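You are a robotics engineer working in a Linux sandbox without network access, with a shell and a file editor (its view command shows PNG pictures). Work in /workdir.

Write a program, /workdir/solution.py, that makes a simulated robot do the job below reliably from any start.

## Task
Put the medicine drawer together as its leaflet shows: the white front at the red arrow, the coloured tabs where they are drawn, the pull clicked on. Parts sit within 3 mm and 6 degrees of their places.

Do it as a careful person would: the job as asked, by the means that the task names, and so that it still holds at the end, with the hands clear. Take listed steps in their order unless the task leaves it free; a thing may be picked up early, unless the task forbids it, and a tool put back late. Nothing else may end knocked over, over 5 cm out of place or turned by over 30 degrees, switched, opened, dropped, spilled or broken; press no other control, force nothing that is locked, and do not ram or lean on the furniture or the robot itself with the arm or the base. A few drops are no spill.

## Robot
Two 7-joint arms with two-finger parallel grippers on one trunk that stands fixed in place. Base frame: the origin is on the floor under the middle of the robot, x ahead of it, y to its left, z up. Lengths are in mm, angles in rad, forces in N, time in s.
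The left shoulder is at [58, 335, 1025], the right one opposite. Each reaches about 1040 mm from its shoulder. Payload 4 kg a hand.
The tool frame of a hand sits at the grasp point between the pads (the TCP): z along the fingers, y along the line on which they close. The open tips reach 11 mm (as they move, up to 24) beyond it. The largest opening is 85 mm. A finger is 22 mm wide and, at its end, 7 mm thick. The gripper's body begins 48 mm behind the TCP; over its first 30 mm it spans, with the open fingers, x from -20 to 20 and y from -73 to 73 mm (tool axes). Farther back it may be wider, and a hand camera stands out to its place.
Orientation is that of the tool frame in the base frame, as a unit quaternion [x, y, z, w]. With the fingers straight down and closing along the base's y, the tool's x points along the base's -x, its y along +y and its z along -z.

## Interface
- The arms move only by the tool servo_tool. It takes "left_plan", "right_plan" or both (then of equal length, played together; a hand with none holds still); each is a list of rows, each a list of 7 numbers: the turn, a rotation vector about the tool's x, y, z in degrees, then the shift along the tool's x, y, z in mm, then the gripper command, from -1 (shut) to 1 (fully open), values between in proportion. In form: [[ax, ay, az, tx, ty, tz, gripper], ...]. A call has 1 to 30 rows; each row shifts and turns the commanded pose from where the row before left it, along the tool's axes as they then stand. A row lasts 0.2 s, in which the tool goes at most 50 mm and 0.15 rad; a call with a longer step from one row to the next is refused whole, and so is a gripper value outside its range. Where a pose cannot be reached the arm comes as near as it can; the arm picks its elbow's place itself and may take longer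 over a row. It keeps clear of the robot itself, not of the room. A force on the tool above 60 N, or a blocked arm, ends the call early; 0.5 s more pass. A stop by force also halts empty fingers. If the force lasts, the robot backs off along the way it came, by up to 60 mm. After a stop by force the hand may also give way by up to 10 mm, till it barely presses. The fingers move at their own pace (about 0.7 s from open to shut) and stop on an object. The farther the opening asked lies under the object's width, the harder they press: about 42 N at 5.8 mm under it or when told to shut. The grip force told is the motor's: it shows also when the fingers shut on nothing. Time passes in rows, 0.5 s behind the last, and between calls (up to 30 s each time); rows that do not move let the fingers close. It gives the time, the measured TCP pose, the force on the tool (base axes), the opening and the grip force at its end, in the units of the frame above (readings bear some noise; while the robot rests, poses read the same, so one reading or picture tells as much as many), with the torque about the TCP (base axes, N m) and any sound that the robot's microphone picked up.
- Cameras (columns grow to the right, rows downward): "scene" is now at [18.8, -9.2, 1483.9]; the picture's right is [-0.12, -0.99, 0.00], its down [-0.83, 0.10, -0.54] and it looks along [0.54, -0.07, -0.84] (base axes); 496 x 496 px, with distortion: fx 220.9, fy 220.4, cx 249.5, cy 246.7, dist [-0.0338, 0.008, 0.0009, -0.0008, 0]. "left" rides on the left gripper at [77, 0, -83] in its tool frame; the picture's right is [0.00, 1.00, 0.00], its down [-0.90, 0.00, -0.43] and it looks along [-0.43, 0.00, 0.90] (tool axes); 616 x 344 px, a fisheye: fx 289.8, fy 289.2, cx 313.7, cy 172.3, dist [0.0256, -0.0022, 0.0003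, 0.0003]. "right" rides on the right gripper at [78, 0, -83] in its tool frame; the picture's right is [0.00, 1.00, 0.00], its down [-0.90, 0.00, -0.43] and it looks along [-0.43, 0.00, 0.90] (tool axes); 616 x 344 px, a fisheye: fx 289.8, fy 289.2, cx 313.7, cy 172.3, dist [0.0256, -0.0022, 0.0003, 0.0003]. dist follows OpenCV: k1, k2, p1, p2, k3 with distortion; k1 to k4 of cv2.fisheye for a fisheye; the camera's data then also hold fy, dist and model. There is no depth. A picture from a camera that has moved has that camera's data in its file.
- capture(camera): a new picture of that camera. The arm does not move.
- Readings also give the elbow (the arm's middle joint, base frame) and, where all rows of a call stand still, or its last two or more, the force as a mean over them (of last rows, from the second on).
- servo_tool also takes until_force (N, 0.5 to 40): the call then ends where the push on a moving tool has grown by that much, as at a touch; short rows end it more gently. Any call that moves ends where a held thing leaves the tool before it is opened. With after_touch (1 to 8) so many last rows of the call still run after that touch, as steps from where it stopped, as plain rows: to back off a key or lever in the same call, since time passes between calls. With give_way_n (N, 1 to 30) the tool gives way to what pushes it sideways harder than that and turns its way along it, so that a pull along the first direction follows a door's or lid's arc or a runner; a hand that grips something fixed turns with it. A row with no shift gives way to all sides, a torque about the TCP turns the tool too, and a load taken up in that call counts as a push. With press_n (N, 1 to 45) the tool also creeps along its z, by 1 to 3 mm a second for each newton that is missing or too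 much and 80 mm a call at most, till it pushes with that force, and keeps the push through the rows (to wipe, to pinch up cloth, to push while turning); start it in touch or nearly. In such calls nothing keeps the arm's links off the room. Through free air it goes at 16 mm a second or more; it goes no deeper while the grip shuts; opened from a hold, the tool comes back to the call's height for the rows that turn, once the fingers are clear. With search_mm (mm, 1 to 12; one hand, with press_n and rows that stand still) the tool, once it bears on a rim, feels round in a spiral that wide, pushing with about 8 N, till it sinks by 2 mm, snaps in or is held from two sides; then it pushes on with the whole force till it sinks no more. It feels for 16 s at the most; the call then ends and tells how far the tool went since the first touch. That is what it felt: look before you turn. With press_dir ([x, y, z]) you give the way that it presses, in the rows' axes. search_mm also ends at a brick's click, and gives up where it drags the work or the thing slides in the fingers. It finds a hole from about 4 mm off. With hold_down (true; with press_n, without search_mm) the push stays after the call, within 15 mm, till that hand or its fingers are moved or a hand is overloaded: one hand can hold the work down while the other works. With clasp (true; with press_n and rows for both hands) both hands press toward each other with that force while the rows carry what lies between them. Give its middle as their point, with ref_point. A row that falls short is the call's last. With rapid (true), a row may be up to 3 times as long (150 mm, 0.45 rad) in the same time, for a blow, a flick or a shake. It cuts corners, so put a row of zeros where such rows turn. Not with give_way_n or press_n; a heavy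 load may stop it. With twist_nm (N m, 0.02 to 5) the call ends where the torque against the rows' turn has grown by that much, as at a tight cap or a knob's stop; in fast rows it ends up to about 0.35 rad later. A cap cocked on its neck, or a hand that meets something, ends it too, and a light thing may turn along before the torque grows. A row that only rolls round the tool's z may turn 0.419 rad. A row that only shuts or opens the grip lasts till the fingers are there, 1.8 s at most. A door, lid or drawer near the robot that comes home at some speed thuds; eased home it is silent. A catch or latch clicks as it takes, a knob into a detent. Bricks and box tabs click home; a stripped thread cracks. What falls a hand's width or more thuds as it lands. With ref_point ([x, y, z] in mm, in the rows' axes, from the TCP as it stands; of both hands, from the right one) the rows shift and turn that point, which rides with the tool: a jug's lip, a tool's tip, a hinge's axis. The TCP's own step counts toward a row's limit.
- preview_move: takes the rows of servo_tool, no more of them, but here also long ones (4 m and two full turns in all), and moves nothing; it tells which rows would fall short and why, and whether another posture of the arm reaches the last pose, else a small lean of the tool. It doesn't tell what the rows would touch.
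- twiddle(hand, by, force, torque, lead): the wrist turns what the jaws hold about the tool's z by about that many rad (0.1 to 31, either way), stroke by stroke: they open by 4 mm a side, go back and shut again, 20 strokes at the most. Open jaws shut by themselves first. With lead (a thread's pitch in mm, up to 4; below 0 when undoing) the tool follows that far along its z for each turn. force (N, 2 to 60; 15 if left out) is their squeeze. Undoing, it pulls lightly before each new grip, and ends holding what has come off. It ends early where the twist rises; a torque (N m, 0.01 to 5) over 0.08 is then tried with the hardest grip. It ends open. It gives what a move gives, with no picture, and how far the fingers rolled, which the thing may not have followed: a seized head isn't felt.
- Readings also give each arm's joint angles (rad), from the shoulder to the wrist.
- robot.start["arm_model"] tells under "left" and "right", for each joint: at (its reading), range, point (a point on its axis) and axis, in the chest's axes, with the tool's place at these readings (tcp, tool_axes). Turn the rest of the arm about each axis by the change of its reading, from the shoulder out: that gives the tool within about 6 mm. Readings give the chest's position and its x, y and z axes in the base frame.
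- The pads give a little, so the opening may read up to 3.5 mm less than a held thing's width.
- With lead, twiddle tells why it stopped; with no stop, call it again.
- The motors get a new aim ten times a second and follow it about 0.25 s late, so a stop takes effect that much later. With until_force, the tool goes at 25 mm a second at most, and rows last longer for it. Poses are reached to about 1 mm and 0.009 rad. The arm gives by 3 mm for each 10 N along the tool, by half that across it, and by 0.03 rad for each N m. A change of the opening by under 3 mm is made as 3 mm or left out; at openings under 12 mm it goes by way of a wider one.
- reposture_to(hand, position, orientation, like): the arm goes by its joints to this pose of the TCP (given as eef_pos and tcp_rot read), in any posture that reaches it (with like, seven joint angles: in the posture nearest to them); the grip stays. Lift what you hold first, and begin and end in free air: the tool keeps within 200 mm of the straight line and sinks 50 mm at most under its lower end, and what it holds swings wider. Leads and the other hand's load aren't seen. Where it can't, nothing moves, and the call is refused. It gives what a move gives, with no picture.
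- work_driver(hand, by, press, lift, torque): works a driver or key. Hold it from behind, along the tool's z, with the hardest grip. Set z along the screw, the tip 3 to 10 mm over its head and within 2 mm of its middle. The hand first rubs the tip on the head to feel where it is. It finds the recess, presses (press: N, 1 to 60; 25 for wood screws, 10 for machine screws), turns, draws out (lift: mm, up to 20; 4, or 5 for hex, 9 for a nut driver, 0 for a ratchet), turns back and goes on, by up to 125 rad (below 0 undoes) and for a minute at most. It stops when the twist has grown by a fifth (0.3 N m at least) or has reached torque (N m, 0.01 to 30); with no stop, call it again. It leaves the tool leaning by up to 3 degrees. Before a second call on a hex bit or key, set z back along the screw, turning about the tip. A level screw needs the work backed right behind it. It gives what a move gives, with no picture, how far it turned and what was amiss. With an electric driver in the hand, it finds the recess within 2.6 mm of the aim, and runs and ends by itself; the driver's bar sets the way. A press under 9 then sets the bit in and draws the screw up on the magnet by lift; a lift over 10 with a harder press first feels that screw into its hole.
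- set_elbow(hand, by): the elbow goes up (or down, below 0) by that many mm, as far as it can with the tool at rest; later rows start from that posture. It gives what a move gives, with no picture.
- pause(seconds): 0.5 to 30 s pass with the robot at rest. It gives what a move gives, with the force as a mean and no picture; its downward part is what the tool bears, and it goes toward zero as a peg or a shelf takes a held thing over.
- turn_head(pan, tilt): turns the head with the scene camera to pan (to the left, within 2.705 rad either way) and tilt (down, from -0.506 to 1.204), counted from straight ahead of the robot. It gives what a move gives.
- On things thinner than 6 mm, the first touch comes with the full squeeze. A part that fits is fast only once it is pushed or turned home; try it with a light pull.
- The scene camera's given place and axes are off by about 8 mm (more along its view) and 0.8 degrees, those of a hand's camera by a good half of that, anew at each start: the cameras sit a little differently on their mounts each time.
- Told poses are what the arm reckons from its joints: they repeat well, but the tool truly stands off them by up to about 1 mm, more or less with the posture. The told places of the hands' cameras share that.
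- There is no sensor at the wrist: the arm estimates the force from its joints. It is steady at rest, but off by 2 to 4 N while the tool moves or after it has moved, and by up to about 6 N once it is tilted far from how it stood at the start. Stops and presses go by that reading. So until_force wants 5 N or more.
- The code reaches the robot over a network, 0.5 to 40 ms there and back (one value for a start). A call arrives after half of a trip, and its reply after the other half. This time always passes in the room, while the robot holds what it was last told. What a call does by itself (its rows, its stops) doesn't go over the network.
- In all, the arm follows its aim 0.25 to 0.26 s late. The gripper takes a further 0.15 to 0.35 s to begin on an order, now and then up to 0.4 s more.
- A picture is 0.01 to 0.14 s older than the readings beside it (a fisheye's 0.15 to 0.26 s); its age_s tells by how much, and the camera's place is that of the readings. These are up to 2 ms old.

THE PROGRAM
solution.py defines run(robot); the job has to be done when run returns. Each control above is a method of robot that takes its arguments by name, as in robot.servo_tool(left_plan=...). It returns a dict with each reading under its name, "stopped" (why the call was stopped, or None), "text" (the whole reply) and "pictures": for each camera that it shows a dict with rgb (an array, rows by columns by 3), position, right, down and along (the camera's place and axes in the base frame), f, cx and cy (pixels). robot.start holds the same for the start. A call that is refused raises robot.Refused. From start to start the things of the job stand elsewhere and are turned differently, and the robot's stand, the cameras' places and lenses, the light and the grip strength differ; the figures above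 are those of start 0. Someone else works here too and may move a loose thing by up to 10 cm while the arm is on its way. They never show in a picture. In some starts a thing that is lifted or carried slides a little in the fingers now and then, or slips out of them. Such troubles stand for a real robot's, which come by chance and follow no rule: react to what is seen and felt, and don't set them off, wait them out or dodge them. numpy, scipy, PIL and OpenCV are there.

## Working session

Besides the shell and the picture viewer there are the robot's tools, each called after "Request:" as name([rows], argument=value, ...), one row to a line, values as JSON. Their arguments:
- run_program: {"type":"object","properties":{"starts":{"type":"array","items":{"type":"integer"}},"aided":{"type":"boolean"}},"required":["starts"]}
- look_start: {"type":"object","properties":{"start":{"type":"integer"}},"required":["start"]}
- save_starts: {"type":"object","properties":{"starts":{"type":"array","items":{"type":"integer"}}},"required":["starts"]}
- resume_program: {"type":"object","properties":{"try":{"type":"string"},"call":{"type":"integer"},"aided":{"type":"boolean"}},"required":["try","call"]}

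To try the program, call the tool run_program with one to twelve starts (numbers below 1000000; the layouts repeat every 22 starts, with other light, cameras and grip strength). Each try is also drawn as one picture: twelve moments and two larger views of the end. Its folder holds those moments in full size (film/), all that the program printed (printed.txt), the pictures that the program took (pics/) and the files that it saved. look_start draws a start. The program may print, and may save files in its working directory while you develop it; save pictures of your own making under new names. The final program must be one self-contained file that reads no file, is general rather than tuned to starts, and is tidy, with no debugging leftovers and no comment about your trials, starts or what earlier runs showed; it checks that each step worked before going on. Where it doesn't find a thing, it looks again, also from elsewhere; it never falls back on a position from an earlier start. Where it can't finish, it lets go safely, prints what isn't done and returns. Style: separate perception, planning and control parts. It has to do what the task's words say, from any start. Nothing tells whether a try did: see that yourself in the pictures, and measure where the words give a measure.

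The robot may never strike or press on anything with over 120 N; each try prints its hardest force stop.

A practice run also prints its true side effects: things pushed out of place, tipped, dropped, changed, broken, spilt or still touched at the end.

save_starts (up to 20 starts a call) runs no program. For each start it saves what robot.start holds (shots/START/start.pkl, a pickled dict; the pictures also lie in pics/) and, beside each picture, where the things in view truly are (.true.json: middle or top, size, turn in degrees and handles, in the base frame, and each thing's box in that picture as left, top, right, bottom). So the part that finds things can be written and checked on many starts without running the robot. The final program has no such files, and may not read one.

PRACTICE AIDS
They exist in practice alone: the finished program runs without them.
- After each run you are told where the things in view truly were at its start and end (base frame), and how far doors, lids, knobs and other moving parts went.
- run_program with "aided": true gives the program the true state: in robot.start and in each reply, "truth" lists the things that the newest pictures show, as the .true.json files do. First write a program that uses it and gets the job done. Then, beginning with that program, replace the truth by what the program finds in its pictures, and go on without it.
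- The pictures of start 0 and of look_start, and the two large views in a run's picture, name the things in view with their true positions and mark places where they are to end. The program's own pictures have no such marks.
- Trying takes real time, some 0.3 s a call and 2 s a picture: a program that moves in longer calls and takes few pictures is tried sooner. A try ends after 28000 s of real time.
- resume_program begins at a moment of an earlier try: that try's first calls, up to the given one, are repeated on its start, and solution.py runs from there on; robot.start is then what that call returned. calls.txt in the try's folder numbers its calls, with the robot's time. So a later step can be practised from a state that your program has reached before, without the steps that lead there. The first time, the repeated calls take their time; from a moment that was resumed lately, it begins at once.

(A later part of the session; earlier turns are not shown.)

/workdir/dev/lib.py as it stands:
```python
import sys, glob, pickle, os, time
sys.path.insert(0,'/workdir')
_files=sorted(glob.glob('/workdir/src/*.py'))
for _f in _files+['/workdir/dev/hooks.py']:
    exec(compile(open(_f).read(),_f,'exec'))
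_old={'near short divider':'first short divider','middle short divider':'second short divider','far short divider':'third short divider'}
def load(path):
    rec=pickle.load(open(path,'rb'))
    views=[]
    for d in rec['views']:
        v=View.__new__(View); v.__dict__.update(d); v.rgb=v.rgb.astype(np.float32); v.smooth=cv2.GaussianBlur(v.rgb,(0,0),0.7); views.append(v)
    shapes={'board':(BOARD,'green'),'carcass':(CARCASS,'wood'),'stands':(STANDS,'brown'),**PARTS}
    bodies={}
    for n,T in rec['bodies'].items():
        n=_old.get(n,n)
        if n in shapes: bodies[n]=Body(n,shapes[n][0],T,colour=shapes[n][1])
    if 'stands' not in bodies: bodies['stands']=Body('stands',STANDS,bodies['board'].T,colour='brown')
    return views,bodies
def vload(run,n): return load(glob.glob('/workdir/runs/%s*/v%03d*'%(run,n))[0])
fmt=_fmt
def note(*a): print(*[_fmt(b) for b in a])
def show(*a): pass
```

```bash
cd /workdir && sed -n 1,330p src/50_plan.py
```

```text
# ----------------------------------------------------------------------------
# Planning
# ----------------------------------------------------------------------------
STANDOFF = 70.0                 # from where a hand looks at its grasp
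HOVER = 13.0                    # over the mouth of the grooves
RUN_UP = 11.0                   # behind a part, fingers come down to shove it
HANDOVER_COST = 5.0
SKEWS = (15, -15, 30, -30, 45, -45)
MEETING_SPOTS = np.array([(-60, 0, 190), *itertools.product((-40, 10), (-190, 190), (80, 115, 150, 190))], float)
ROOMS = ((22, 3.0, 0.0), (12, 2.0, 0.6), (7, 0.7, 1.6))     # spare opening, margin round the hand, cost


@dataclass
class Grasps:
    """Poses of the TCP in a part's frame, with the fingers' widths and a cost for each."""
    poses: np.ndarray
    widths: np.ndarray
    costs: np.ndarray

    def __getitem__(self, index):
        return Grasps(self.poses[index], self.widths[index], self.costs[index])

    def costing(self, costs):
        return Grasps(self.poses, self.widths, costs)

    def cheapest(self, count):
        """The indices of the cheapest grasps, and of as many spread over the dearer ones."""
        order = np.argsort(self.costs)[:np.isfinite(self.costs).sum()]
        return np.r_[order[:count], order[count::max(1, len(order) // count)]]


@dataclass
class Hold:
    """How an arm holds, or is to hold, a part."""
    arm: Arm
    part: Body
    grasp: np.ndarray
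    width: float

    @property
    def grasps(self):
        return Grasps(self.grasp[None], np.array([self.width]), np.zeros(1))

    def height_in(self, place):
        """How high over its seat the part is by the arm's readings."""
        return difference(place.at(), self.arm.T @ inverse(self.grasp))[2]


def pinches(shape, closing):
    """Ways to pinch a shape along one axis: (pose of the finger tips, width, cost, thickness if flush)."""
    u, v = (axis for axis in range(3) if axis != closing)
    counts = np.where(np.arange(3) == closing, 1, np.clip(np.ceil(2 * shape.size), 1, 100)).astype(int)
    cell = shape.size / counts
    cells = shape.low + (np.array(list(np.ndindex(*counts))) + 0.5) * cell
    flat = cells[:, None, [u, v]]
    inside = ((flat > shape.boxes[:, 0, [u, v]]) & (flat < shape.boxes[:, 1, [u, v]])).all(2)
    cells, inside = cells[inside.any(1)], inside[inside.any(1)]
    tops = np.where(inside, shape.boxes[:, 1, closing], -np.inf).max(1)
    bottoms = np.where(inside, shape.boxes[:, 0, closing], np.inf).min(1)
    thin, step = min(u, v, key=lambda axis: shape.size[axis]), 4 if shape.size.max() < 70 else 8
    for angle in np.radians(np.arange(0, 360, 15)):
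        y, z = np.eye(3)[closing], np.cos(angle) * np.eye(3)[u] + np.sin(angle) * np.eye(3)[v]
        x = np.cross(y, z)
        across, along = (cells - shape.middle) @ x, (cells - shape.middle) @ z
        for side in step * np.arange(np.ceil(across.min() / step), across.max() / step):
            strip = np.flatnonzero(np.abs(across - side) < 11)
            first, last = along[strip].min() - 0.3, along[strip].max() + 0.3
            tips = [(first + depth, 0.0) for depth in (6, 9, 13, 18, 25) if first + depth < last + 5]
            if shape.size[thin] < 12 and abs(z[thin]) > 0.45:       # with the tips flush with the far face
                room = shape.size[thin] / 2 - np.sign(z[thin]) * side * x[thin] - 11 * abs(x[thin])
                tips += [((room - less) / abs(z[thin]), shape.size[thin] * (less == 0.8 and abs(z[thin]) > 0.99))
                         for less in (0, 0.8, 1.6)]
            for tip, thickness in tips:
                pad = strip[along[strip] < tip]
                top, bottom = tops[pad].max(initial=-np.inf), bottoms[pad].min(initial=np.inf)
                touch = cells[pad[(tops[pad] > top - 0.3) & (bottoms[pad] < bottom + 0.3)]]
                area = len(touch) * cell[u] * cell[v]
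                if area > 14:
                    lever, radius = length(touch.mean(0) - shape.middle), length(touch.std(0))
                    point = shape.middle + side * x + tip * z + ((top + bottom) / 2 - shape.middle[closing]) * y
                    yield pose(point, np.c_[x, y, z]), top - bottom, 90 / area + (lever / radius / 6) ** 2, thickness


@functools.cache
def grasps_of(shape):
    """All grasps of a shape; a thin one may also be taken by its edges while it lies askew."""
    found = []
    for closing in np.flatnonzero(shape.size < OPEN - 8):
        for tips, width, cost, thickness in pinches(shape, closing):
            found.append((tips, width, cost))
            for roll in (*range(-28, 0, 4), *range(4, 29, 4)) if thickness else ():
                sine, cosine = np.abs(np.sin(np.radians(roll))), np.cos(np.radians(roll))
                askew = (tips @ pose((0.8 - thickness / 2) * Z, turn(roll * X))
                         @ pose(((width * sine + thickness * cosine) / 2 - 0.6) * Z))
                found.append((askew, width * cosine + thickness * sine, cost + abs(roll) / 10))
    tips, widths, costs = map(np.array, zip(*found))
    widths = widths.round(1)
    poses = tips @ pose(-tip_reach(widths)[:, None] * Z)
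    grasps = Grasps(np.r_[poses, poses @ pose(R=turn(180 * Z))], np.tile(widths, 2), np.tile(costs, 2))
    itself = [Body("part", shape, np.eye(4))]
    return grasps[hand_clearance(grasps.poses, grasps.widths + 2.6, itself, 20, 1.0, 60) > 0]


def hand_clearance(poses, widths, bodies, *room):
    """How far hands of some widths stay from the bodies."""
    found = np.zeros(len(poses))
    for width in np.unique(widths):
        found[widths == width] = clearance(hand_boxes(width, *room), poses[widths == width], bodies, 8.0)
    return found


def between_hands(given, taken):
    """How far a hand at each given grasp stays from one at each taken grasp, as they come and go."""
    found = np.full((len(given.costs), len(taken.costs)), -1.0)
    angles = angle_between(given.poses[:, None, :3, 2], taken.poses[:, :3, 2])
    for a, b in itertools.product(np.unique(given.widths), np.unique(taken.widths)):
        i, j = np.nonzero((angles > 55) & (angles < 155) & (given.widths == a)[:, None] & (taken.widths == b))
        found[i, j] = gaps(hand_boxes(b, 14, 0, STANDOFF), taken.poses[j], hand_boxes(a, 11, 0, STANDOFF), given.poses[i])
    return found


def tightness(gap, least):
    """The cost of a small gap."""
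    return np.where(gap > least, 2 * np.exp(-np.maximum(gap - least, 0) / 1.8), np.inf)


def slant(poses):
    """The cost of fingers and a camera that do not point down."""
    look = poses[..., :3, :3] @ turn(-CAMERA_SLANT * Y) @ Z
    tilt = angle_between(poses[..., :3, 2], -Z)
    return np.where(tilt < 80, (tilt / 70) ** 2 + (angle_between(look, -Z) / 55) ** 2, np.inf)


def camera_pose(eye, R):
    """The TCP's pose that puts the hand's camera at eye."""
    return pose(eye - R @ CAMERA, R)


def overhead(eye, heading, lean):
    """A pose from which the hand's camera looks down, leaning toward a heading."""
    return camera_pose(eye, hand_axes(heading, CAMERA_SLANT + lean))


def holding(arm, T, grasp):
    """The hand's pose that holds a part at T, leaned about the part's foot where it is far away."""
    return arm.leaned(T @ grasp, T[:3, 3], REACH - 1.5)


def parked(arm):
    return pose((470, arm.side * 430, 1030), hand_axes(-45 * arm.side, 25))


class GraspPlanner:
    """Chooses how to take a part so that it can be put in, if need be by way of the other hand."""

    def __init__(self, scene, arms):
        self.scene, self.arms = scene, arms
        self.tried = []             # (part, pose of the hand) of the takes so far

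    def reaches(self, arm, part, grasps, skew, obstacles):
        """For grasps of a part that stands or lies: the hand's poses, its spare openings and the costs.

        The hand leans a little where it is far away. With a skew it comes at a slant
        to the part's faces, and the part swings round as the fingers shut.
        """
        pivots = (tip_reach(grasps.widths)[:, None] - 7) * Z
        wanted = part.T @ grasps.poses @ pose(pivots, turn(skew * X)) @ pose(-pivots)
        pivots = carry(wanted, tip_reach(grasps.widths.mean()) * Z)
        if not skew:
            pivots[:, 2] = part.corners[:, 2].min()
        poses = arm.leaned(wanted, pivots, REACH - 3.5)
        lean = angle_between(poses[:, :3, 2], wanted[:, :3, 2])
        costs = (grasps.costs + np.where(lean < 4, lean / 2, np.inf) + slant(poses) / 2 + abs(skew) / 3
                 + (arm.strain(poses) + arm.strain(arm.leaned(backed(poses, STANDOFF)))) / 2)
        costs += sum(4.0 * near(poses, T, 8, 20) for other, T in self.tried if other is part)
        spares, extras = np.zeros(len(costs)), np.full(len(costs), np.inf)
        for spare, margin, extra in ROOMS:
            i = np.flatnonzero(np.isfinite(costs) & np.isinf(extras))
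            if skew:
                i = i[hand_clearance(poses[i], grasps.widths[i] + spare, [part], 0, margin, STANDOFF) > 0]
            i = i[hand_clearance(backed(poses[i], 0.4), grasps.widths[i], obstacles, spare, margin, STANDOFF) > 0]
            spares[i], extras[i] = spare, extra
        return poses, spares, costs + extras

    def takes(self, arm, part, lying=None):
        """All grasps with the cost of taking a part so, and for each the hand's pose and spare opening."""
        grasps, obstacles, lying = grasps_of(part.shape), self.scene.obstacles(part), lying or part
        poses, spares, costs = self.reaches(arm, lying, grasps, 0, obstacles)
        on_faces = (np.abs(grasps.poses[:, 0, 1]) > 0.9) & (grasps.costs < 4) & (part in self.scene.strayed)
        for skew in SKEWS:
            i = np.flatnonzero(on_faces & np.isinf(costs))
            if len(i):
                poses[i], spares[i], costs[i] = self.reaches(arm, lying, grasps[i], skew, obstacles)
        return grasps.costing(costs), poses, spares

    def puts(self, arm, part, place, grasps, shorts=None):
        """For each grasp the cost of putting the part in, the symmetry used and how high it is let go."""
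        shorts = shorts or ([0.0] if place.clicks else np.arange(0, min(place.depth - 9, 11), 1.5))
        costs = np.full((len(grasps.costs), len(part.shape.symmetries), len(shorts)), np.inf)
        for s, symmetry in enumerate(part.shape.symmetries):
            seated = place.at() @ symmetry @ grasps.poses
            fixed = slant(seated) * (3 if place.clicks else 1)
            for height, most in ((0, 0.7), (place.depth, 1.2)):
                poses = holding(arm, place.at(height), symmetry @ grasps.poses)
                lean = angle_between(poses[:, :3, 2], seated[:, :3, 2])
                fixed += arm.strain(poses) / 2 + np.where(lean < most, 6 * lean / most, np.inf)
            fixed += np.exp(arm.side * 2.5 * seated[:, 1, 2])              # leaning its own way leaves the other room
            fixed += 1.5 * (np.abs(grasps.poses[:, 0, 1]) < 0.9)           # pads on the faces keep them upright
            fixed += np.maximum(np.abs(carry(grasps.poses, 20 * Z)[:, 1]) - 40, 0) / 12      # held by an end it swivels
            fixed += (s > 0) * (6 if part not in self.scene.strayed else 0.5 if symmetry[2, 2] > 0 else 4)
            i = np.flatnonzero(np.isfinite(fixed + grasps.costs))
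            for k, short in enumerate(shorts):
                gap = hand_clearance(shifted(seated[i], short * Z), grasps.widths[i],
                                     self.scene.obstacles(part), 11)
                costs[i, s, k] = fixed[i] + short / 3 + tightness(gap, 1.0)
                i = i[gap < 5]
        s, k = np.divmod(costs.reshape(len(costs), -1).argmin(1), len(shorts))
        return costs.min((1, 2)), s, np.asarray(shorts)[k]

    def finishing(self, arm, part, place, handovers):
        """The best grasps for an arm to be handed the part in, with so many hand-overs still to come."""
        grasps = grasps_of(part.shape)
        if not handovers:
            grasps = grasps.costing(grasps.costs + self.puts(arm, part, place, grasps)[0])
            return grasps[grasps.cheapest(120)]
        grasps, onward = grasps[grasps.cheapest(150)], self.finishing(arm.other, part, place, handovers - 1)
        costs = (tightness(between_hands(grasps, onward), 2.5) + onward.costs).min(1, initial=np.inf)
        grasps = grasps.costing(grasps.costs + costs + HANDOVER_COST)
        return grasps[grasps.cheapest(120)]

    def meetings(self, arm, part, given, taken, spots):
        """The part's poses for a hand-over at spots over the board, with the hands in a V, and their costs."""
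        up, across = -unit(given[:3, 2] + taken[:3, 2]), arm.side * unit(taken[:3, 2] - given[:3, 2])
        R = turn(grid({3: (30, 15), 4: (45, 15), 5: (60, 15)})[:, 3:]) @ np.array([np.cross(across, up), across, up])
        poses = pose(carry(self.scene.board.T, spots)[:, None], R) @ pose(-part.shape.middle)
        costs = np.where(arm.from_other(poses @ given, poses @ taken) > 40, 0.0, np.inf)
        for hand, T in ((arm, poses @ given), (arm.other, poses @ taken)):
            costs += hand.strain(T) + hand.strain(backed(T, STANDOFF)) + (angle_between(T[..., :3, 2], -Z) / 75) ** 4
        return poses, costs / 2

    def meeting(self, hold, taken):
        """The part's pose for a hand-over: low and near by, rather over a wing of the board than over the drawer."""
        part, obstacles = hold.part, self.scene.obstacles(hold.part)
        poses, costs = self.meetings(hold.arm, part, hold.grasp, taken.grasp, MEETING_SPOTS)
        way = length(carry(self.scene.board.T, MEETING_SPOTS) - hold.arm.T[:3, 3])
        costs += (way / 250 + MEETING_SPOTS[:, 2] / 60 + 4 * (MEETING_SPOTS[:, 1] == 0))[:, None]
        poses = poses.reshape(-1, 4, 4)[np.argsort(costs, axis=None)[:np.isfinite(costs).sum()]]
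        for boxes, local in ((part.shape.boxes, np.eye(4)), (hand_boxes(hold.width, 11, 0, STANDOFF), hold.grasp),
                             (hand_boxes(taken.width, 14, 0, STANDOFF), taken.grasp)):
            poses = poses[clearance(boxes, poses @ local, obstacles) > 18]
        if not len(poses):
            raise Trouble(f"there is no room to hand the {part.name} over")
        return poses[0]

    def handover(self, arm, part, offered, onward):
        """The best of the offered grasps to hand over from: (cost, its index, the other's hold)."""
        index, best = offered.cheapest(60), (np.inf, None, None)
        costs = (offered.costs[index, None] + tightness(between_hands(offered[index], onward), 2.5)
                 + onward.costs + HANDOVER_COST)
        for pair in np.argsort(costs, axis=None)[:150]:
            i, j = np.unravel_index(pair, costs.shape)
            if costs[i, j] >= best[0]:
                break
            _, more = self.meetings(arm, part, offered.poses[index[i]], onward.poses[j], MEETING_SPOTS[:1])
            if costs[i, j] + more.min() < best[0]:
                best = costs[i, j] + more.min(), index[i], Hold(arm.other, part, onward.poses[j], onward.widths[j])
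        return best

    def choose(self, part, place, offers):
        """Of the grasps {arm: grasps} the best: (arm, its index, the other's hold or None)."""
        plans = []
        for arm, offered in offers.items():
            costs = offered.costs + self.puts(arm, part, place, offered)[0]
            plans.append((costs.min(), arm, costs.argmin(), None))
        for later, good_enough in ((0, 10), (1, 25)):
            for arm, offered in offers.items():
                if min(plan[0] for plan in plans) > good_enough and np.isfinite(offered.costs).any():
                    cost, *plan = self.handover(arm, part, offered, self.finishing(arm.other, part, place, later))
                    plans.append((cost, arm, *plan))
        note("plans", [plan[0] for plan in plans])
        cost, *plan = min(plans, key=lambda plan: plan[0])
        if np.isinf(cost):
            raise NoGrasp(f"there is no way to hold the {part.name}")
        return plan

    def take(self, part, place):
        """The hold in which to take a part, and for that the hand's pose in the part's frame and its opening."""
        takes = {arm: self.takes(arm, part) for arm in self.arms}
        try:
            arm, i, _ = self.choose(part, place, {arm: takes[arm][0] for arm in self.arms})
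        except NoGrasp:             # then it is at least taken out, to be laid down elsewhere
            arm = min(self.arms, key=lambda arm: takes[arm][0].costs.min())
            i = takes[arm][0].costs.argmin()
            if np.isinf(takes[arm][0].costs[i]):
                raise
        grasps, poses, spares = takes[arm]
        self.tried.append((part, poses[i]))
        return Hold(arm, part, grasps.poses[i], grasps.widths[i]), inverse(part.T) @ poses[i], grasps.widths[i] + spares[i]

    def push(self, part, place):
        """The hold in which shut fingers stand on the middle of a part's top."""
        above = (part.shape.high[2] + 1) * Z
        top = above - cast(part.shape.boxes, above + 3 * Y, -Z[None]) * Z
        heading, tilt = (v.reshape(-1, 1) for v in np.meshgrid(np.arange(0, 360, 90), (-15, 0, 15, 30)))
        poses = backed(pose(top + 11 * np.sin(np.radians(abs(tilt))) * Z, hand_axes(heading, tilt)), tip_reach(0))
        pushes = Grasps(poses, np.zeros(len(poses)), abs(tilt[:, 0]) / 10)
        costs = np.array([pushes.costs + self.puts(arm, part, place, pushes, [3.0])[0] for arm in self.arms])
        if np.isinf(costs.min()):
            raise Trouble(f"there is no way to push the {part.name} down")
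        k, i = np.unravel_index(costs.argmin(), costs.shape)
        return Hold(self.arms[k], part, poses[i], 0.0)


class NoGrasp(Trouble):
    """No hand can take a part as it lies."""


class ShovePlanner:
    """Finds how shut fingers can shove a part that no hand can take to where one can."""

    def __init__(self, scene, grasps):
        self.scene, self.grasps = scene, grasps
        self.tried = []             # (where the part lay, way) of the shoves so far

    def slides(self, part):
        """The level ways along which a part is free to slide on the board, each with its distances."""
        board, distances = self.scene.board.T, np.arange(0, 111, 3.0)
        ways = [unit(s * part.T[:3, 1] * (1, 1, 0)) for s in (-1, 1) if abs(part.T[2, 1]) < 0.7]
        for way in [turn(angle * Z) @ board[:3, 0] for angle in range(0, 360, 45)] + ways:
            poses = shifted(part.T, distances[:, None] * way)
```

```bash
cd /workdir && sed -n 331,540p src/50_plan.py; ls dev; cat dev/build.sh dev/drops.py dev/sum.sh dev/lg.sh
```

```text
            gap = np.array([gaps(part.shape.boxes, poses, *body.thing) for body in self.scene.bodies(part)])
            out = (np.abs(carry(inverse(board) @ poses, part.shape.middle) + 10 * X)[:, :2] - (130, 275)).max(1)
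            free = np.minimum.accumulate((gap > np.minimum(gap[:, :1], 0) - 1.2).all(0) & (out <= max(out[0], 0)))
            if free[4]:
                yield way, distances[free][:3:-1][::4][::-1]

    def fingers(self, arm, part, way):
        """Poses of shut fingers that are about to touch a part from behind, and their costs."""
        side, tips = np.cross(Z, way), hand_boxes(0)[:2]
        points = carry(part.T, part.shape.points) - part.middle
        strip = points[np.abs(points @ side) < 20]
        rear = strip[strip @ way < (strip @ way).min() + 8]
        aside, below, heading, tilt, roll = (v.reshape(-1, 1) for v in np.meshgrid(
            np.arange(-15, 16, 1.5), (1.5, 3, 6, 10, 16, 22), np.arange(0, 360, 90), (-20, 0, 20, 40), (-20, 0, 20)))
        R = hand_axes(np.degrees(np.arctan2(way[1], way[0])) + heading, tilt) @ turn(roll * X)
        corners = carry(pose(R=R), box_corners(tips)[:, 1::2].reshape(-1, 3))
        touch = part.middle + (rear @ way).min() * way + aside * side + (rear[:, 2].max() - below) * Z
        poses = pose(touch - (corners @ way).max(1)[:, None] * way - (corners @ side).mean(1)[:, None] * side
                     - corners[..., 2].min(1)[:, None] * Z, R)
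        costs = arm.strain(poses) + slant(poses) + (np.abs(aside) / 8 + np.abs(roll) / 20)[:, 0]
        i = np.flatnonzero(np.isfinite(costs) & (gaps(tips, shifted(poses, 8 * way), *part.thing) < -1))
        i = i[clearance(hand_boxes(0), poses[i], self.scene.obstacles(part), 2.0) > 0.5]
        i = i[clearance(hand_boxes(0, sweep=STANDOFF), shifted(poses[i], -RUN_UP * way), [part], 4.0) > 3]
        flesh = np.random.default_rng(0).uniform((-10, -6, -19), (10, 6, -1), (500, 3)) + tip_reach(0) * Z
        bite = np.array([part.shape.contains(carry(T, flesh)).sum() for T in inverse(part.T) @ shifted(poses[i], 8 * way)])
        return poses[i], costs[i] + 20 / np.sqrt(bite + 1)

    def ease(self, part, shift):
        """The cost of taking a part after a shift."""
        moved = Body(part.name, part.shape, shifted(part.T, shift))
        costs = np.sort(np.concatenate([self.grasps.takes(arm, part, moved)[0].costs for arm in self.grasps.arms]))
        return np.minimum(costs[:30], 25 + shift[0] / 10).mean()

    def shove(self, part):
        """The best shove as (arm, its pose at the first touch, shift)."""
        plans, obstacles = [], self.scene.obstacles(part)
        for way, distances in self.slides(part):
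            gains = [self.ease(part, d * way) + d / 40 for d in distances]
            doubt = 10 * min(8 * np.abs(way @ part.T[:3, :3] * part.T[2, :3]).max(), 1)      # it may tip as it goes
            doubt += sum(6 * (length(part.middle - middle) < 10 and way @ old > 0.9) for middle, old in self.tried)
            for arm in self.grasps.arms:
                poses, costs = self.fingers(arm, part, way)
                gap, gone = np.full(len(poses), 8.0), -RUN_UP
                for distance, gain in zip(distances, gains):
                    for d in np.linspace(gone, distance, 2 + int((distance - gone) / 13)):
                        i = np.flatnonzero(gap > 0.5)
                        gap[i] = np.minimum(gap[i], clearance(hand_boxes(0, sweep=STANDOFF), shifted(poses[i], d * way), obstacles, 8.0))
                    gone, total = distance, costs + 2 * tightness(gap, 0.5) + arm.strain(shifted(poses, distance * way))
                    if np.isfinite(total).any():
                        plans.append((gain + doubt + total.min() / 2, arm, poses[total.argmin()], distance * way))
        if not plans:
            raise NoGrasp(f"there is no way to hold or shove the {part.name}")
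        cost, arm, T, shift = min(plans, key=lambda plan: plan[0])
        self.tried.append((part.middle, unit(shift)))
        note("SHOVE", part.name, arm.name, cost, self.ease(part, shift), shift, T[:3, 2], T[:3, 0])
        return arm, T, shift


class MotionPlanner:
    """Finds free ways for the hands, and poses from which their cameras see well."""

    def __init__(self, scene, holds):
        self.scene, self.holds = scene, holds

    def pieces(self, arm):
        """The hand and its load, each as (boxes, pose in the tool's frame)."""
        hold = self.holds.get(arm)
        if hold:
            return [(hand_boxes(hold.width), np.eye(4)), (hold.part.shape.boxes, inverse(hold.grasp))]
        return [(hand_boxes(min(arm.width, arm.opening), abs(arm.width - arm.opening)), np.eye(4))]

    def room(self, arm, poses):
        obstacles = self.scene.obstacles(*(hold.part for hold in self.holds.values()))
        return np.min([clearance(boxes, poses @ T, obstacles, 10.0) for boxes, T in self.pieces(arm)], axis=0)

    def apart(self, arm, poses, other_poses):
        """How far the two hands with their loads are from each other."""
        hands = [gaps(a, poses @ A, b, other_poses @ B) for a, A in self.pieces(arm) for b, B in self.pieces(arm.other)]
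        return np.min(hands + [arm.from_other(poses, other_poses)], axis=0)

    def raised(self, arm, T, height):
        """A pose, lifted till the hand and its load are that high over the board."""
        lowest = min(carry(T @ local, box_corners(boxes))[..., 2].min() for boxes, local in self.pieces(arm))
        return arm.leaned(shifted(T, max(self.scene.level + height - lowest, 0) * Z), limit=REACH - 2)

    def is_free(self, arm, corners):
        """Whether the way through the corners can be gone; it may not get tighter than a tight end is."""
        ends = self.room(arm, np.array([corners[0], corners[-1]]))
        for k, (a, b) in enumerate(zip(corners, corners[1:])):
            poses = np.array([a, *arm.line(a, b, 15.0)])
            least, shift = 8.0, unit((b - a)[:3, 3])
            straight = abs(shift[2]) > 0.999 or (arm not in self.holds and abs(shift @ a[:3, 2]) > 0.999)
            for end, leg in zip(ends, (0, len(corners) - 2)):
                if k == leg and (straight or end > 4):
                    least = min(least, end - (1.5 if straight else 0.1))
            slacks = arm.slacks(poses)
            if ((slacks < np.minimum(slacks[[0, -1]].min(0), 0) - 5).any()
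                    or np.abs(np.diff(arm.joints(poses)[3])).max() > 90 or self.room(arm, poses).min() < least):
                return False
        return True

    def ways(self, arm, target):
        """Free paths to a pose: straight or over the things, then by drawing back and by swerves to the arm's side."""
        if near(arm.T, target, 1, 0.5):
            yield np.array([arm.T])
        for swerves, back in itertools.product(((0, 0), (0, 1), (1, 0), (1, 1), None), (0, STANDOFF)):
            start, end = (arm.leaned(backed(T, back), limit=REACH) for T in (arm.T, target))
            for height in (-np.inf, 90, 130, 190):
                up, over = self.raised(arm, start, height), self.raised(arm, end, height)
                wide = [arm.leaned(shifted(T, (-30, arm.side * 120, 0))) for T in (up, over)]
                middle = list(itertools.compress(wide, swerves)) if swerves else [parked(arm)]
                corners = [arm.T]
                for T in (start, up, *middle, over, end, target):
                    corners += [] if near(T, corners[-1], 0.01, 0.01) else [T]
                if len(corners) > 1 and self.is_free(arm, corners):
                    yield arm.path(corners[1:])
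                    break

    def together(self, arm, target, other_target):
        """Paths for both hands on which they stay apart; one may have to wait for the other."""
        found, own, others = [], [], []
        for a, b in itertools.zip_longest(self.ways(arm, target), self.ways(arm.other, other_target)):
            pairs = [(earlier, b) for earlier in own if b is not None]
            others += [b] * (b is not None)
            pairs += [(a, other) for other in others if a is not None]
            own += [a] * (a is not None)
            for a, b in pairs:
                for delay in (0, 6, -6, len(a), -len(b)):
                    count = max(len(a) + max(-delay, 0), len(b) + max(delay, 0))
                    A, B = (path[np.clip(np.arange(count) - max(wait, 0), 0, len(path) - 1)]
                            for path, wait in ((a, -delay), (b, delay)))
                    apart = self.apart(arm, A, B)
                    lack = max(min(18, apart[0] - 2, apart[-1] - 2) - apart.min(), 0)
                    if lack == 0 or apart.min() > 6:
                        found.append((lack, count, {arm: A, arm.other: B}))
            if any(lack == 0 for lack, _, _ in found):
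                break
        return min(found, key=lambda paths: paths[:2])[2] if found else None

    def free_spot(self, hold):
        """The hand's pose that lays its part on the most open spot of the board."""
        arm, board = hold.arm, self.scene.board
        T = arm.T @ inverse(hold.grasp)
        corners = carry(T, box_corners(hold.part.shape.outline)[0])
        foot = np.r_[corners.mean(0)[:2], corners[:, 2].min()]
        spots = carry(board.T, grid({0: (140, 10), 1: (280, 10)})[:, :3] + (-10, 0, 1))
        poses = shifted(arm.T, spots - foot)
        others = self.scene.bodies(hold.part, board)
        room = np.min([clearance(boxes, poses @ local, others, 40.0) for boxes, local in self.pieces(arm)], axis=0)
        return poses[(arm.strain(poses) - room / 10 + length(spots - foot) / 500).argmin()]

    def outlooks(self, arm, point, distance):
        """Poses in reach from which a hand's camera looks at a point, their costs, and the lines of sight."""
        angles = np.arange(0, 360, 20)
        heading, tilt, roll, farther = (v.reshape(-1, 1) for v in np.meshgrid(angles, (30, 42, 54), angles, (0, 40, 80)))
        R = hand_axes(heading, tilt) @ turn(roll * Z)
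        poses = camera_pose(point - (distance + farther) * R[:, :, 2], R @ turn((CAMERA_SLANT - 6) * Y))
        winding = (np.array(arm.joints(poses)).T - arm.joints(parked(arm)))[:, [1, 3]] / (110, 170)
        crossing = np.exp(-arm.side * arm.forearm(poses)[0][:, 1] / 70)
        costs = arm.strain(poses) + dot(winding, winding) + crossing + (((tilt - 40) / 20) ** 2 + farther / 45)[:, 0]
        i = np.flatnonzero(np.isfinite(costs))
        i = i[clearance(hand_boxes(OPEN), poses[i], self.scene.obstacles(), 20.0) > 15]
        return poses[i], costs[i], R[i, :, 2]

    def shares_seen(self, poses, points, things):
        """The share of the points that an open hand's camera sees from each pose."""
        fingers = hand_boxes(OPEN)[:8]
        return np.array([in_sight(carry(T, CAMERA), points, things + [(fingers, T)]).mean() for T in poses])

    def watches(self, hold, place):
        """The best poses for the free hand to watch a held part go into its place."""
        arm, shape, T = hold.arm.other, hold.part.shape, place.at(place.depth)
        holder = T @ hold.grasp
        poses, costs, sights = self.outlooks(arm, carry(T, 10 * Z), 160 + 0.4 * shape.size.max())
        for other in (shifted(holder, 50 * Z), holder, place.at() @ hold.grasp):
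            apart = np.minimum(arm.from_other(poses, other), gaps(hand_boxes(OPEN), poses, hand_boxes(hold.width, 11), other))
            costs = costs + tightness(apart / 10, 2.4) / 2
        costs += 4 * (1 - np.abs(sights @ holder[:3, 1])) + 0.4 * (sights[:, 0] < 0)
        best = np.argsort(costs)[:min(40, np.isfinite(costs).sum())]
        things = [body.thing for body in self.scene.bodies(hold.part)] + [(hand_boxes(hold.width), holder)]
        points = carry(T, shape.points[::len(shape.points) // 80])
        return list(poses[best[np.argsort(costs[best] - 4 * self.shares_seen(poses[best], points, things))[:6]]])

    def facing(self, arm, frame):
        """The best poses from which a hand's camera faces the x-y plane of a frame."""
        poses, costs, sights = self.outlooks(arm, frame[:3, 3], 150)
        return poses[np.argsort(costs + 20 * sights @ frame[:3, 2])[:5]]

    def close_ups(self, arms, part, count=3):
        """Arms and poses for close looks at a loose part from several sides."""
        things = [body.thing for body in self.scene.bodies(part)]
        points = carry(part.T, part.shape.points[::len(part.shape.points) // 60])
        options = []
        for arm in arms:
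            poses, costs, sights = self.outlooks(arm, part.middle, 165 + 0.3 * part.shape.size.max())
            i = np.argsort(costs)[:250]
            costs = costs[i] - 4 * self.shares_seen(poses[i], points, things)
            options += [[cost, arm, T, unit(sight[:2])] for T, cost, sight in zip(poses[i], costs, sights[i])]
        chosen = []
        for _ in range(count if options else 0):
            _, arm, T, side = min(options, key=lambda option: option[0])
            chosen.append((arm, T))
            for option in options:
                option[0] += 5 * max(option[3] @ side, 0) ** 2
        return chosen


alike.py
base.py
build.sh
cal0.pkl
cal0.py
cover.py
crops.py
dims.py
dims2.py
dims3.py
drops.py
ed.py
edge.py
ex.py
explore1.py
explore2.py
explore3.py
explore4.py
explore5.py
explore6.py
explore7.py
fall.py
falls0.pkl
falls1.pkl
hooks.py
kin.py
kit0.py
lg.sh
lib.py
mont.py
o7.pkl
rect.py
resume.sh
shove_t.py
show.py
sim.py
sum.sh
t1.py
t10.py
t11.py
t12.py
t13.py
t14.py
t15.py
t2.py
t3.py
t4.py
t5.py
t6.py
t7.py
t8.py
t9.py
test_board.py
v.py
x1.py
#!/bin/bash
cd /workdir; cat src/*.py dev/hooks.py "$@" > solution.py; python3 -m py_compile solution.py

# ---- dev: own drops, to practise the recovery
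_travel = Rig.travel
_dropped = set()
def _travel2(self, paths, rest=0):
    for arm, hold in self.holds.items():
        name = hold.part.name
        if name in _dropped or len(paths[arm]) < 5: continue
        _dropped.add(name)
        rnd = np.random.default_rng(int(abs(self.robot.start['left_eef_pos'][0]) * 10) * 31 + list(PARTS).index(name) + globals().get('_SEED', 0))
        if rnd.random() > globals().get('_P', {}).get(name, 0.35): continue
        P = paths[arm][:, :3, 3]; gone = np.r_[0, np.cumsum(length(np.diff(P, axis=0)))]
        k = int(np.clip(np.searchsorted(gone, rnd.uniform(30, 130)), 1, len(P) - 2))
        rows = {a: a.rows(p)[:k + 1] for a, p in paths.items()}
        for r in rows[arm][k - 1:]: r[6] = min(1.0, 2 * (hold.width + 14) / OPEN - 1)
        n = max(map(len, rows.values())) + 2
        self.call('servo_tool', **{a.name + '_plan': r + [[0.0] * 6 + [(r[-1] if r else a.row())[6]]] * (n - len(r)) for a, r in rows.items()})
        arm.opening = min(OPEN, hold.width + 14)
        note('OWN DROP', name, arm.T[:3, 3])
        raise Trouble('own drop')
    return _travel(self, paths, rest)
Rig.travel = _travel2
#!/bin/bash
# sum.sh RUN : one block per try with the troubles, finds and picks after them
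for d in /workdir/runs/$1*; do echo "== $(basename $d)"; awk '/TROUBLE|OWN DROP|DROP at|FIND|HANDOVER|REFUSED|NOT THERE|Error|CHECK \[.+\]|follow/{print} /PICK/{if(t)print} /TROUBLE/{t=1} /SEATED.*True/{t=0}' $d/log.txt | grep -v "own drop" | sed 's/\.00//g; s/^ *//; s/\([0-9]\{2,\}\)\.[0-9]*/\1/g' | cut -c1-${W:-135}; done
#!/bin/bash
# lg.sh RUN [from-pattern] [n]
f=$(ls -d /workdir/runs/$1* | head -1)/log.txt
awk -v pat="${2:-.}" '$0~pat{p=1} p' $f | grep -v -E "shows|force on the tool changed|best of" | sed 's/\.00//g; s/^ *//' | awk '{ if ($2 ~ /^\[v/) printf " %s", $2; else printf "\n%s", $0 }' | cut -c1-${W:-185} | head -n ${3:-60}
```

```bash
cd /workdir && cat dev/hooks.py dev/sim.py dev/ed.py dev/v.py dev/crops.py; ls -t dev/*.py /tmp/*.py | head -12; ls runs | tail -12
```

```text
# ---- dev hooks
import pickle as _pk, traceback as _tb
np.set_printoptions(precision=2, suppress=True, linewidth=220, legacy='1.25')
_st = {'n': 0, 'rig': None, 'calls': 0}
def _fmt(a):
    if isinstance(a, (float, np.floating)): return '%.2f' % a
    if isinstance(a, (list, tuple)): return '[' + ' '.join(_fmt(b) for b in a) + ']'
    if isinstance(a, np.ndarray): return _fmt([float(b) for b in a.ravel()]) if a.ndim else '%.2f' % a
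    return str(a)[:int(300)]
def note(*a):
    with open('log.txt', 'a') as f: print('%6.1f' % (_st['rig'].readings['clock'] if _st['rig'] else 0), *[_fmt(b) for b in a], file=f)
def overlay(view, bodies, s=2):
    im = np.clip((view.rgb[..., ::-1] / 255) ** 0.85 * 255, 0, 255).astype(np.uint8)
    im = cv2.resize(im, None, fx=s, fy=s, interpolation=cv2.INTER_CUBIC)
    for e in visible_edges(view, bodies):
        e.match(2); px, _ = e.locate()
        for p, o, w in zip((px + 0.5) * s - 0.5, e.offsets, e.weights):
            cv2.circle(im, (int(p[0] * 8), int(p[1] * 8)), 5, (255, 0, 255) if abs(o) < 0.8 and w > 0.2 else (0, 0, 255), -1, cv2.LINE_AA, 3)
    return im
def show(tag, views, bodies):
    _st['n'] += 1
    rec = dict(views=[{k: (v.astype(np.uint8) if k == 'rgb' else v) for k, v in w.__dict__.items() if k != 'smooth'} for w in views], bodies={b.name: b.T for b in bodies if b.name != 'fixture'})
    _pk.dump(rec, open('v%03d_%s.pkl' % (_st['n'], tag), 'wb')); note('  [v%03d_%s]' % (_st['n'], tag))
_init = Rig.__init__
def _init2(self, robot):
    if _STATE: robot.start.setdefault('arm_model', _STATE['arm_model'])
    _init(self, robot); _st['rig'] = self
Rig.__init__ = _init2
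_call = Rig.call
def _call2(self, name, **k):
    r = _call(self, name, **k); _st['calls'] += 1
    odd = [l for l in r['text'].split('\n') if l.strip() != 'taken' and not any(l.startswith(p) for p in ('clock', 'left_', 'right_', 'chest', 'head', 'pictures', 'left joints', 'right joints', 'capture taken'))]
    if odd: note('    >', name, ' | '.join(odd))
    return r
Rig.call = _call2
_run = run
def run(robot):
    try: _run(robot)
    except Exception: open('log.txt','a').write(_tb.format_exc()[-1200:]); print(_tb.format_exc()[-200:])
_STATE = None
def describe(h):
    g=h.grasp; return '%s w%.1f tip%s z%s x%s'%(h.arm.name[0],h.width,_fmt(carry(g,tip_reach(h.width)*Z).round(0)),_fmt(g[:3,2]),_fmt(g[:3,0].round(1)))
def checkpoint(job):
    S = job.scene; B = [S.board, S.carcass, *S.parts.values()]
    rec = dict(bodies={b.name: (b.local.tolist(), b.base.name if b.base else None) if not b.base or b.base in B else (b.T.tolist(), None) for b in B}, missing=[b.name for b in S.missing], done=[b.name for b in job.done], drawn=job.drawn, strayed=[b.name for b in S.strayed], mounts=[a.mount.tolist() for a in job.rig.arms], openings=[a.opening for a in job.rig.arms], arm_model=job.rig.readings['arm_model'])
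    _pk.dump(rec, open('state_%d.pkl' % _st['calls'], 'wb')); note('checkpoint at call', _st['calls'])
def restore(job):
    if _STATE is None: return False
    job.set_up(np.array(_STATE['bodies']['board'][0])); S = job.scene
    B = {b.name: b for b in [S.board, S.carcass, *S.parts.values()]}
    for n, (l, b) in _STATE['bodies'].items(): B[n].put(np.array(l), B.get(b))
    if not S.carcass.base: S.carcass.put_at(S.carcass.T, S.board)
    S.missing.update(B[n] for n in _STATE['missing']); S.strayed.update(B[n] for n in _STATE['strayed'])
    job.done.update(B[n] for n in _STATE.get('done', [n for n in S.parts if B[n].base not in (None, S.board)])); job.drawn = _STATE.get('drawn')
    for a, m, o in zip(job.rig.arms, _STATE['mounts'], _STATE['openings']): a.mount[:] = m; a.opening = o
    return True
# a fake rig for offline planner tests
from lib import *
class FakeRobot:
    def __init__(s): s.start=pickle.load(open('/workdir/shots/0/start.pkl','rb'))
def setarm(arm,T,w=None):
    arm.rig.readings[arm.name+'_eef_pos']=T[:3,3]; arm.rig.readings[arm.name+'_tcp_rot']=Rotation.from_matrix(T[:3,:3]).as_quat()
    if w is not None: arm.rig.readings[arm.name+'_width']=w; arm.opening=w
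def world(b):
    rig=Rig(FakeRobot()); S=Scene(pose((690,b,751))); P=S.parts; C=S.carcass
    for a in rig.arms: setarm(a,parked(a))
    pl={'back':Place(C,pose((100,0,5)),50),'front':Place(C,pose((-100,0,5)),50),'long divider':Place(C,pose((0,0,5),LENGTHWISE),50),
     'first short divider':Place(C,pose((50,0,5)),50),'second short divider':Place(C,pose((0,0,5)),50),'third short divider':Place(C,pose((-50,0,5)),50),
     'red tab':Place(P['third short divider'],pose((0,36,32)),14),'yellow tab':Place(P['second short divider'],pose((0,-36,32)),14),'blue tab':Place(P['first short divider'],pose((0,36,32)),14),
     'pull':Place(P['front'],pose((0,0,30.6)),18,clicks=True),'name plate':Place(P['pull'],pose((-8.75,0,4.2)),21,-4)}
    return rig,S,pl
def desc(h):
    g=h.grasp; return '%s w%.1f tip%s z%s x%s'%(h.arm.name[0],h.width,fmt(carry(g,tip_reach(h.width)*Z).round(0)),fmt(g[:3,2]),fmt(g[:3,0].round(1)))
def world_from(run,n):
    views,B=vload(run,n); rig,S,pl=world(20)
    S.board.put(B["board"].T); S.carcass.put_at(B["carcass"].T,S.board)
    for k,p in S.parts.items():
        if k in B: p.put_at(B[k].T,S.board)
        else: S.missing.add(p)
    for a,(bx,T) in zip(rig.arms,views[-1].hands):
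        setarm(a,T@pose(-Z),2*(bx[0][0][1]+1.5))
    return rig,S,pl,views
def sub(f,a,b):
    f='/workdir/src/'+{'G':'10_geometry','K':'20_kit','V':'30_perception','F':'32_search','S':'35_scene','C':'40_control','P':'50_plan','T':'60_task'}[f]+'.py'
    s=open(f).read(); assert s.count(a)==1,(f,a,s.count(a)); open(f,'w').write(s.replace(a,b))
def between(f,a,b,new):
    f='/workdir/src/'+{'G':'10_geometry','K':'20_kit','V':'30_perception','F':'32_search','S':'35_scene','C':'40_control','P':'50_plan','T':'60_task'}[f]+'.py'
    s=open(f).read(); assert s.count(a)==1,(f,a,s.count(a)); i=s.index(a); j=s.index(b,i+1) if b else len(s); open(f,'w').write(s[:i]+new+s[j:])
# usage: v.py out.png run pkl-prefix[:viewidx[:x0,y0,x1,y1[:scale[:raw]]]] ...
from lib import *
out=sys.argv[1]; run_=glob.glob('/workdir/runs/'+sys.argv[2]+'*')[0]
ims=[]
for a in sys.argv[3:]:
    p=a.split(':')
    views,bodies=load(glob.glob(run_+'/v%03d*'%int(p[0]))[0])
    idx=range(len(views)) if len(p)<2 or p[1]=='' else [int(p[1])]
    for i in idx:
        s=float(p[3]) if len(p)>3 and p[3] else (2 if len(p)<3 else 4)
        im=overlay(views[i],[] if len(p)>4 else list(bodies.values()),s)
        if len(p)>2 and p[2]:
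            x0,y0,x1,y1=[int(int(v)*s) for v in p[2].split(',')]; im=im[y0:y1,x0:x1]
        ims.append(im)
W=1300; rows=[];cur=[];w=0
for im in ims:
    if cur and w+im.shape[1]>W: rows.append(cur);cur=[];w=0
    cur.append(im);w+=im.shape[1]
rows.append(cur)
W=max(sum(i.shape[1] for i in r) for r in rows)
o=[]
for r in rows:
    h=max(i.shape[0] for i in r); c=np.zeros((h,W,3),np.uint8);x=0
    for i in r: c[:i.shape[0],x:x+i.shape[1]]=i;x+=i.shape[1]
    o.append(c)
cv2.imwrite(out,np.vstack(o))
# crops.py out.png RUN part n n n ... : raw crops round a part (add 'o' as last arg for overlay)
from lib import *
ov=sys.argv[-1]=='o'; ims=[]
for n in sys.argv[4:len(sys.argv)-ov]:
    views,B=vload(sys.argv[2],int(n)); part=[b for k,b in B.items() if sys.argv[3] in k][0]
    for v in views:
        px=v.project(part.corners); c=(px.min(0)+px.max(0))/2; r=max((px.max(0)-px.min(0)).max()/2*1.1,30); s=160/r
        im=overlay(v,list(B.values()) if ov else [],s); M=np.float32([[1,0,160-c[0]*s],[0,1,160-c[1]*s]])
        im=cv2.warpAffine(im,M,(320,320)); cv2.putText(im,n,(3,14),0,0.5,(0,255,255),1); ims.append(im)
while len(ims)%4: ims.append(ims[0]*0)
cv2.imwrite(sys.argv[1],np.vstack([np.hstack(ims[i:i+4]) for i in range(0,len(ims),4)]))
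/tmp/a10.py
/tmp/e9.py
/tmp/a9.py
/tmp/e8.py
/tmp/a8.py
/tmp/e7.py
/tmp/a7.py
/tmp/e6.py
/tmp/a6.py
/tmp/a5.py
/tmp/a4.py
/tmp/seed.py
025_start31
026_start28
027_start28
028_start29
029_start0
029_start1
029_start2
029_start3
029_start4
029_start5
029_start6
029_start7
```

```bash
cd /workdir && W=220 dev/lg.sh 029_start4 "PICK front" 70
```

```text
86.6 PICK front r w8.0 tip[0 1 30] z[0 0.26 -0.97] x[0 1 0.30] 22 skew 0 [v007_pick]
94.6 reached [-0.23 -0.77 -0 0.20 0.12 -0.09] [-0.10 -2.40 0.50]
97.3 gripped 8 8 [-0.90 -2.30 -0.90] [0.12 0.03 -0.53 -0.33 0.12 0.17]
98.7 lifted 8
98.7 plans [0.68]
101.0 OWN DROP front [576.60 118.30 895.30]
101.0 TROUBLE own drop
103.2 checkpoint at call 46 [v008_search]
111.9 FIND front 6399 0.88 0.97 0.45 [-108.63 116 13.29 -118.90 4.94 117.19]
111.9 notches [134.07 -25.24 56.57 249.46] [v009_close]
133.5 FIND front 3051 0.88 0.97 -0.05 [-109.12 116.25 12.89 -3.81 -90.25 -14.77]
133.5 notches [211.98 13.95 -32.30 119.33]
133.5 rest 7 [0.44 0.93]
133.5 plans [15.20 9.45]
133.5 PICK front r w8.0 tip[0 35 59] z[0 0.26 -0.97] x[0 1 0.30] 22 skew 45 [v010_pick]
149.0 reached [-0.69 -0 0.56 -0.41 0.18 -0.12] [-0.90 0.10 -0.80]
151.7 gripped 11.80 8 [-4.30 -1.50 6.50] [3.59 3.32 -5.02 -0.86 -0.16 0.06]
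153.1 lifted 8.70
153.1 plans [0.67]
157.8 in fingers [0.25 0.16 0.26 0.44 0.26 0.17 0.27 0.36 0.26 0.27 0.18 0.18 0.15 0.18 0.13 0.09 0.24 0.28 0.27 0.21 0.26 0.27 0.25 0.24 0.22]
157.8 notches [33.13 -10.44 -23.58 -4.62]
157.8 measure [0.16 0.51] [10.11 2.94 -0.05 -0.27 -11.13 -2.86] base [0.83 0.80] [v011_held]
157.8 miss [9.17 2.40 22.15 -0.42 -10.73 -2.90] 0.75
170.6 in fingers [0.51 0.14 0.16 0.28 0.25 0.14 0.17 0.30 0.51 0.43 0.15 0.25 0.35 0.23 0.24 0.13 0.31 0.31 0.32 0.49 0.50 0.39 0.36 0.42 0.26]
170.6 notches [26.01 -12.27 -20.19 -7.19]
170.6 measure [0.39 0.54] [0.60 1.85 2.79 1.44 0.93 -0.13] base [0.85 0.79] [v012_held]
170.6 miss [0.84 1.51 2.94 1.35 1.04 -0.21] 0.77
182.9 in fingers [0.49 0.12 0.15 0.23 0.26 0.16 0.18 0.47 0.49 0.29 0.19 0.30 0.37 0.23 0.21 0.14 0.33 0.39 0.37 0.41 0.48 0.51 0.47 0.42 0.45]
182.9 notches [27.66 -12.83 -21.22 -7.20]
182.9 measure [0.29 0.61] [-1.80 -3.68 -2 -2.77 1.31 1.66] base [0.89 0.80] [v013_held]
182.9 miss [-2.22 -3.85 -2.04 -2.94 1.43 1.56] 0.68
194.8 in fingers [0.44 0.13 0.16 0.21 0.24 0.15 0.15 0.27 0.45 0.36 0.18 0.24 0.42 0.28 0.30 0.19 0.30 0.31 0.30 0.44 0.45 0.38 0.38 0.38 0.27]
194.8 notches [25.50 -14.74 -22.56 -7.50]
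194.8 measure [0.51 0.41] [0.63 5.23 7.01 1.47 0.61 -0.43] base [0.85 0.81] [v014_held]
194.8 miss [1.40 5.10 7.24 1.84 0.62 -0.42] 0.71
210.0 lowered [1.42 -0.06 27.38 -0.01 -0.16 -0.14] [1.20 -1.30 0.90]
211.7 in fingers [0.29 0.15 0.16 0.23 0.16 0.18 0.35 0.35 0.29 0.15 0.13 0.37 0.28 0.22 0.11 0.15 0.27 0.24 0.20 0.27 0.29 0.19 0.23 0.18 0.15]
211.7 notches [24.77 -18.34 -21.43 -6.22]
211.7 measure [0.46 0.35] [-4.18 -27.42 12.42 -24.06 9.80 6.95] base [0.83 0.78] [v015_held]
211.7 miss [-5.57 -27.23 36.65 -23.90 9.67 6.77] 0.81
221.9 plans [0.81]
223.9 in fingers [0.36 0.15 0.15 0.32 0.34 0.24 0.14 0.35 0.36 0.14 0.14 0.13 0.23 0.22 0.13 0.13 0.27 0.39 0.50 0.26 0.36 0.37 0.25 0.31 0.39]
223.9 notches [42.94 -6.34 -21.29 4.99]
223.9 measure [0.55 0.48] [-1.79 -1.20 -8.87 -2.13 0.86 -1.25] base [0.88 0.78] [v016_held]
223.9 miss [-2.56 -0.91 15.16 -2 1.02 -1.04] 0.85
234.4 in fingers [0.74]
234.4 notches [44.79 -5.05 -20.02 5.42]
234.4 measure [0.74 0.74] [-1.04 1.22 -1.33 1.19 -0.58 -1.61] base [0.88 0.76] [v017_held]
234.4 miss [-0.78 1.30 -0.58 1.15 -0.58 -1.69] 0.78
238.6 in fingers [0.77]
238.6 notches [44.38 -6.81 -21.31 6.43]
238.6 measure [0.77 0.77] [0.03 0.04 0.09 -0.01 -0.05 0.06] base [0.89 0.78] [v018_held]
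238.6 miss [0.95 0.14 0.43 0.04 -0.11 0.27] 0.78
246.5 lowered [0.31 0.84 0.12 0.04 -0.15 -0.09] [0 -3.30 6.10]
249.5 in place [0.80]
249.5 SEATED front True [-0.10 0.08 0.25 -0.06 0.08 -0.17] [v019_done]
249.5 checkpoint at call 106
249.5 plans [1.62 1.67]
249.5 PICK long divider l w4.0 tip[0 0 25] z[0 -0.26 -0.97] x[0 -1 0.30] 22 skew 0 [v020_pick]
259.4 reached [-0.02 0.16 -0.43 -0.06 -0.07 0.01] [0.20 1.20 0.70]
261.0 gripped 4.20 4 [-1.30 2 1.40] [-0.12 -0.04 -0.45 -0.04 -0.07 -0.10]
262.4 lifted 4.20
262.4 plans [1.16]
264.0 OWN DROP long divider [673.50 -116.20 888.90]
264.0 TROUBLE own drop
266.2 checkpoint at call 115 [v021_search]
274.0 FIND long divider 1728 0.90 0.92 -0.55 [-9.45 -133.98 0.41 5.27 -5.23 89.92]
274.0 notches [172.29 20.36] [v022_close]
292.5 FIND long divider 1842 0.89 0.95 -0.61 [-9.36 -133.98 0.85 5.08 -5.20 89.81]
```

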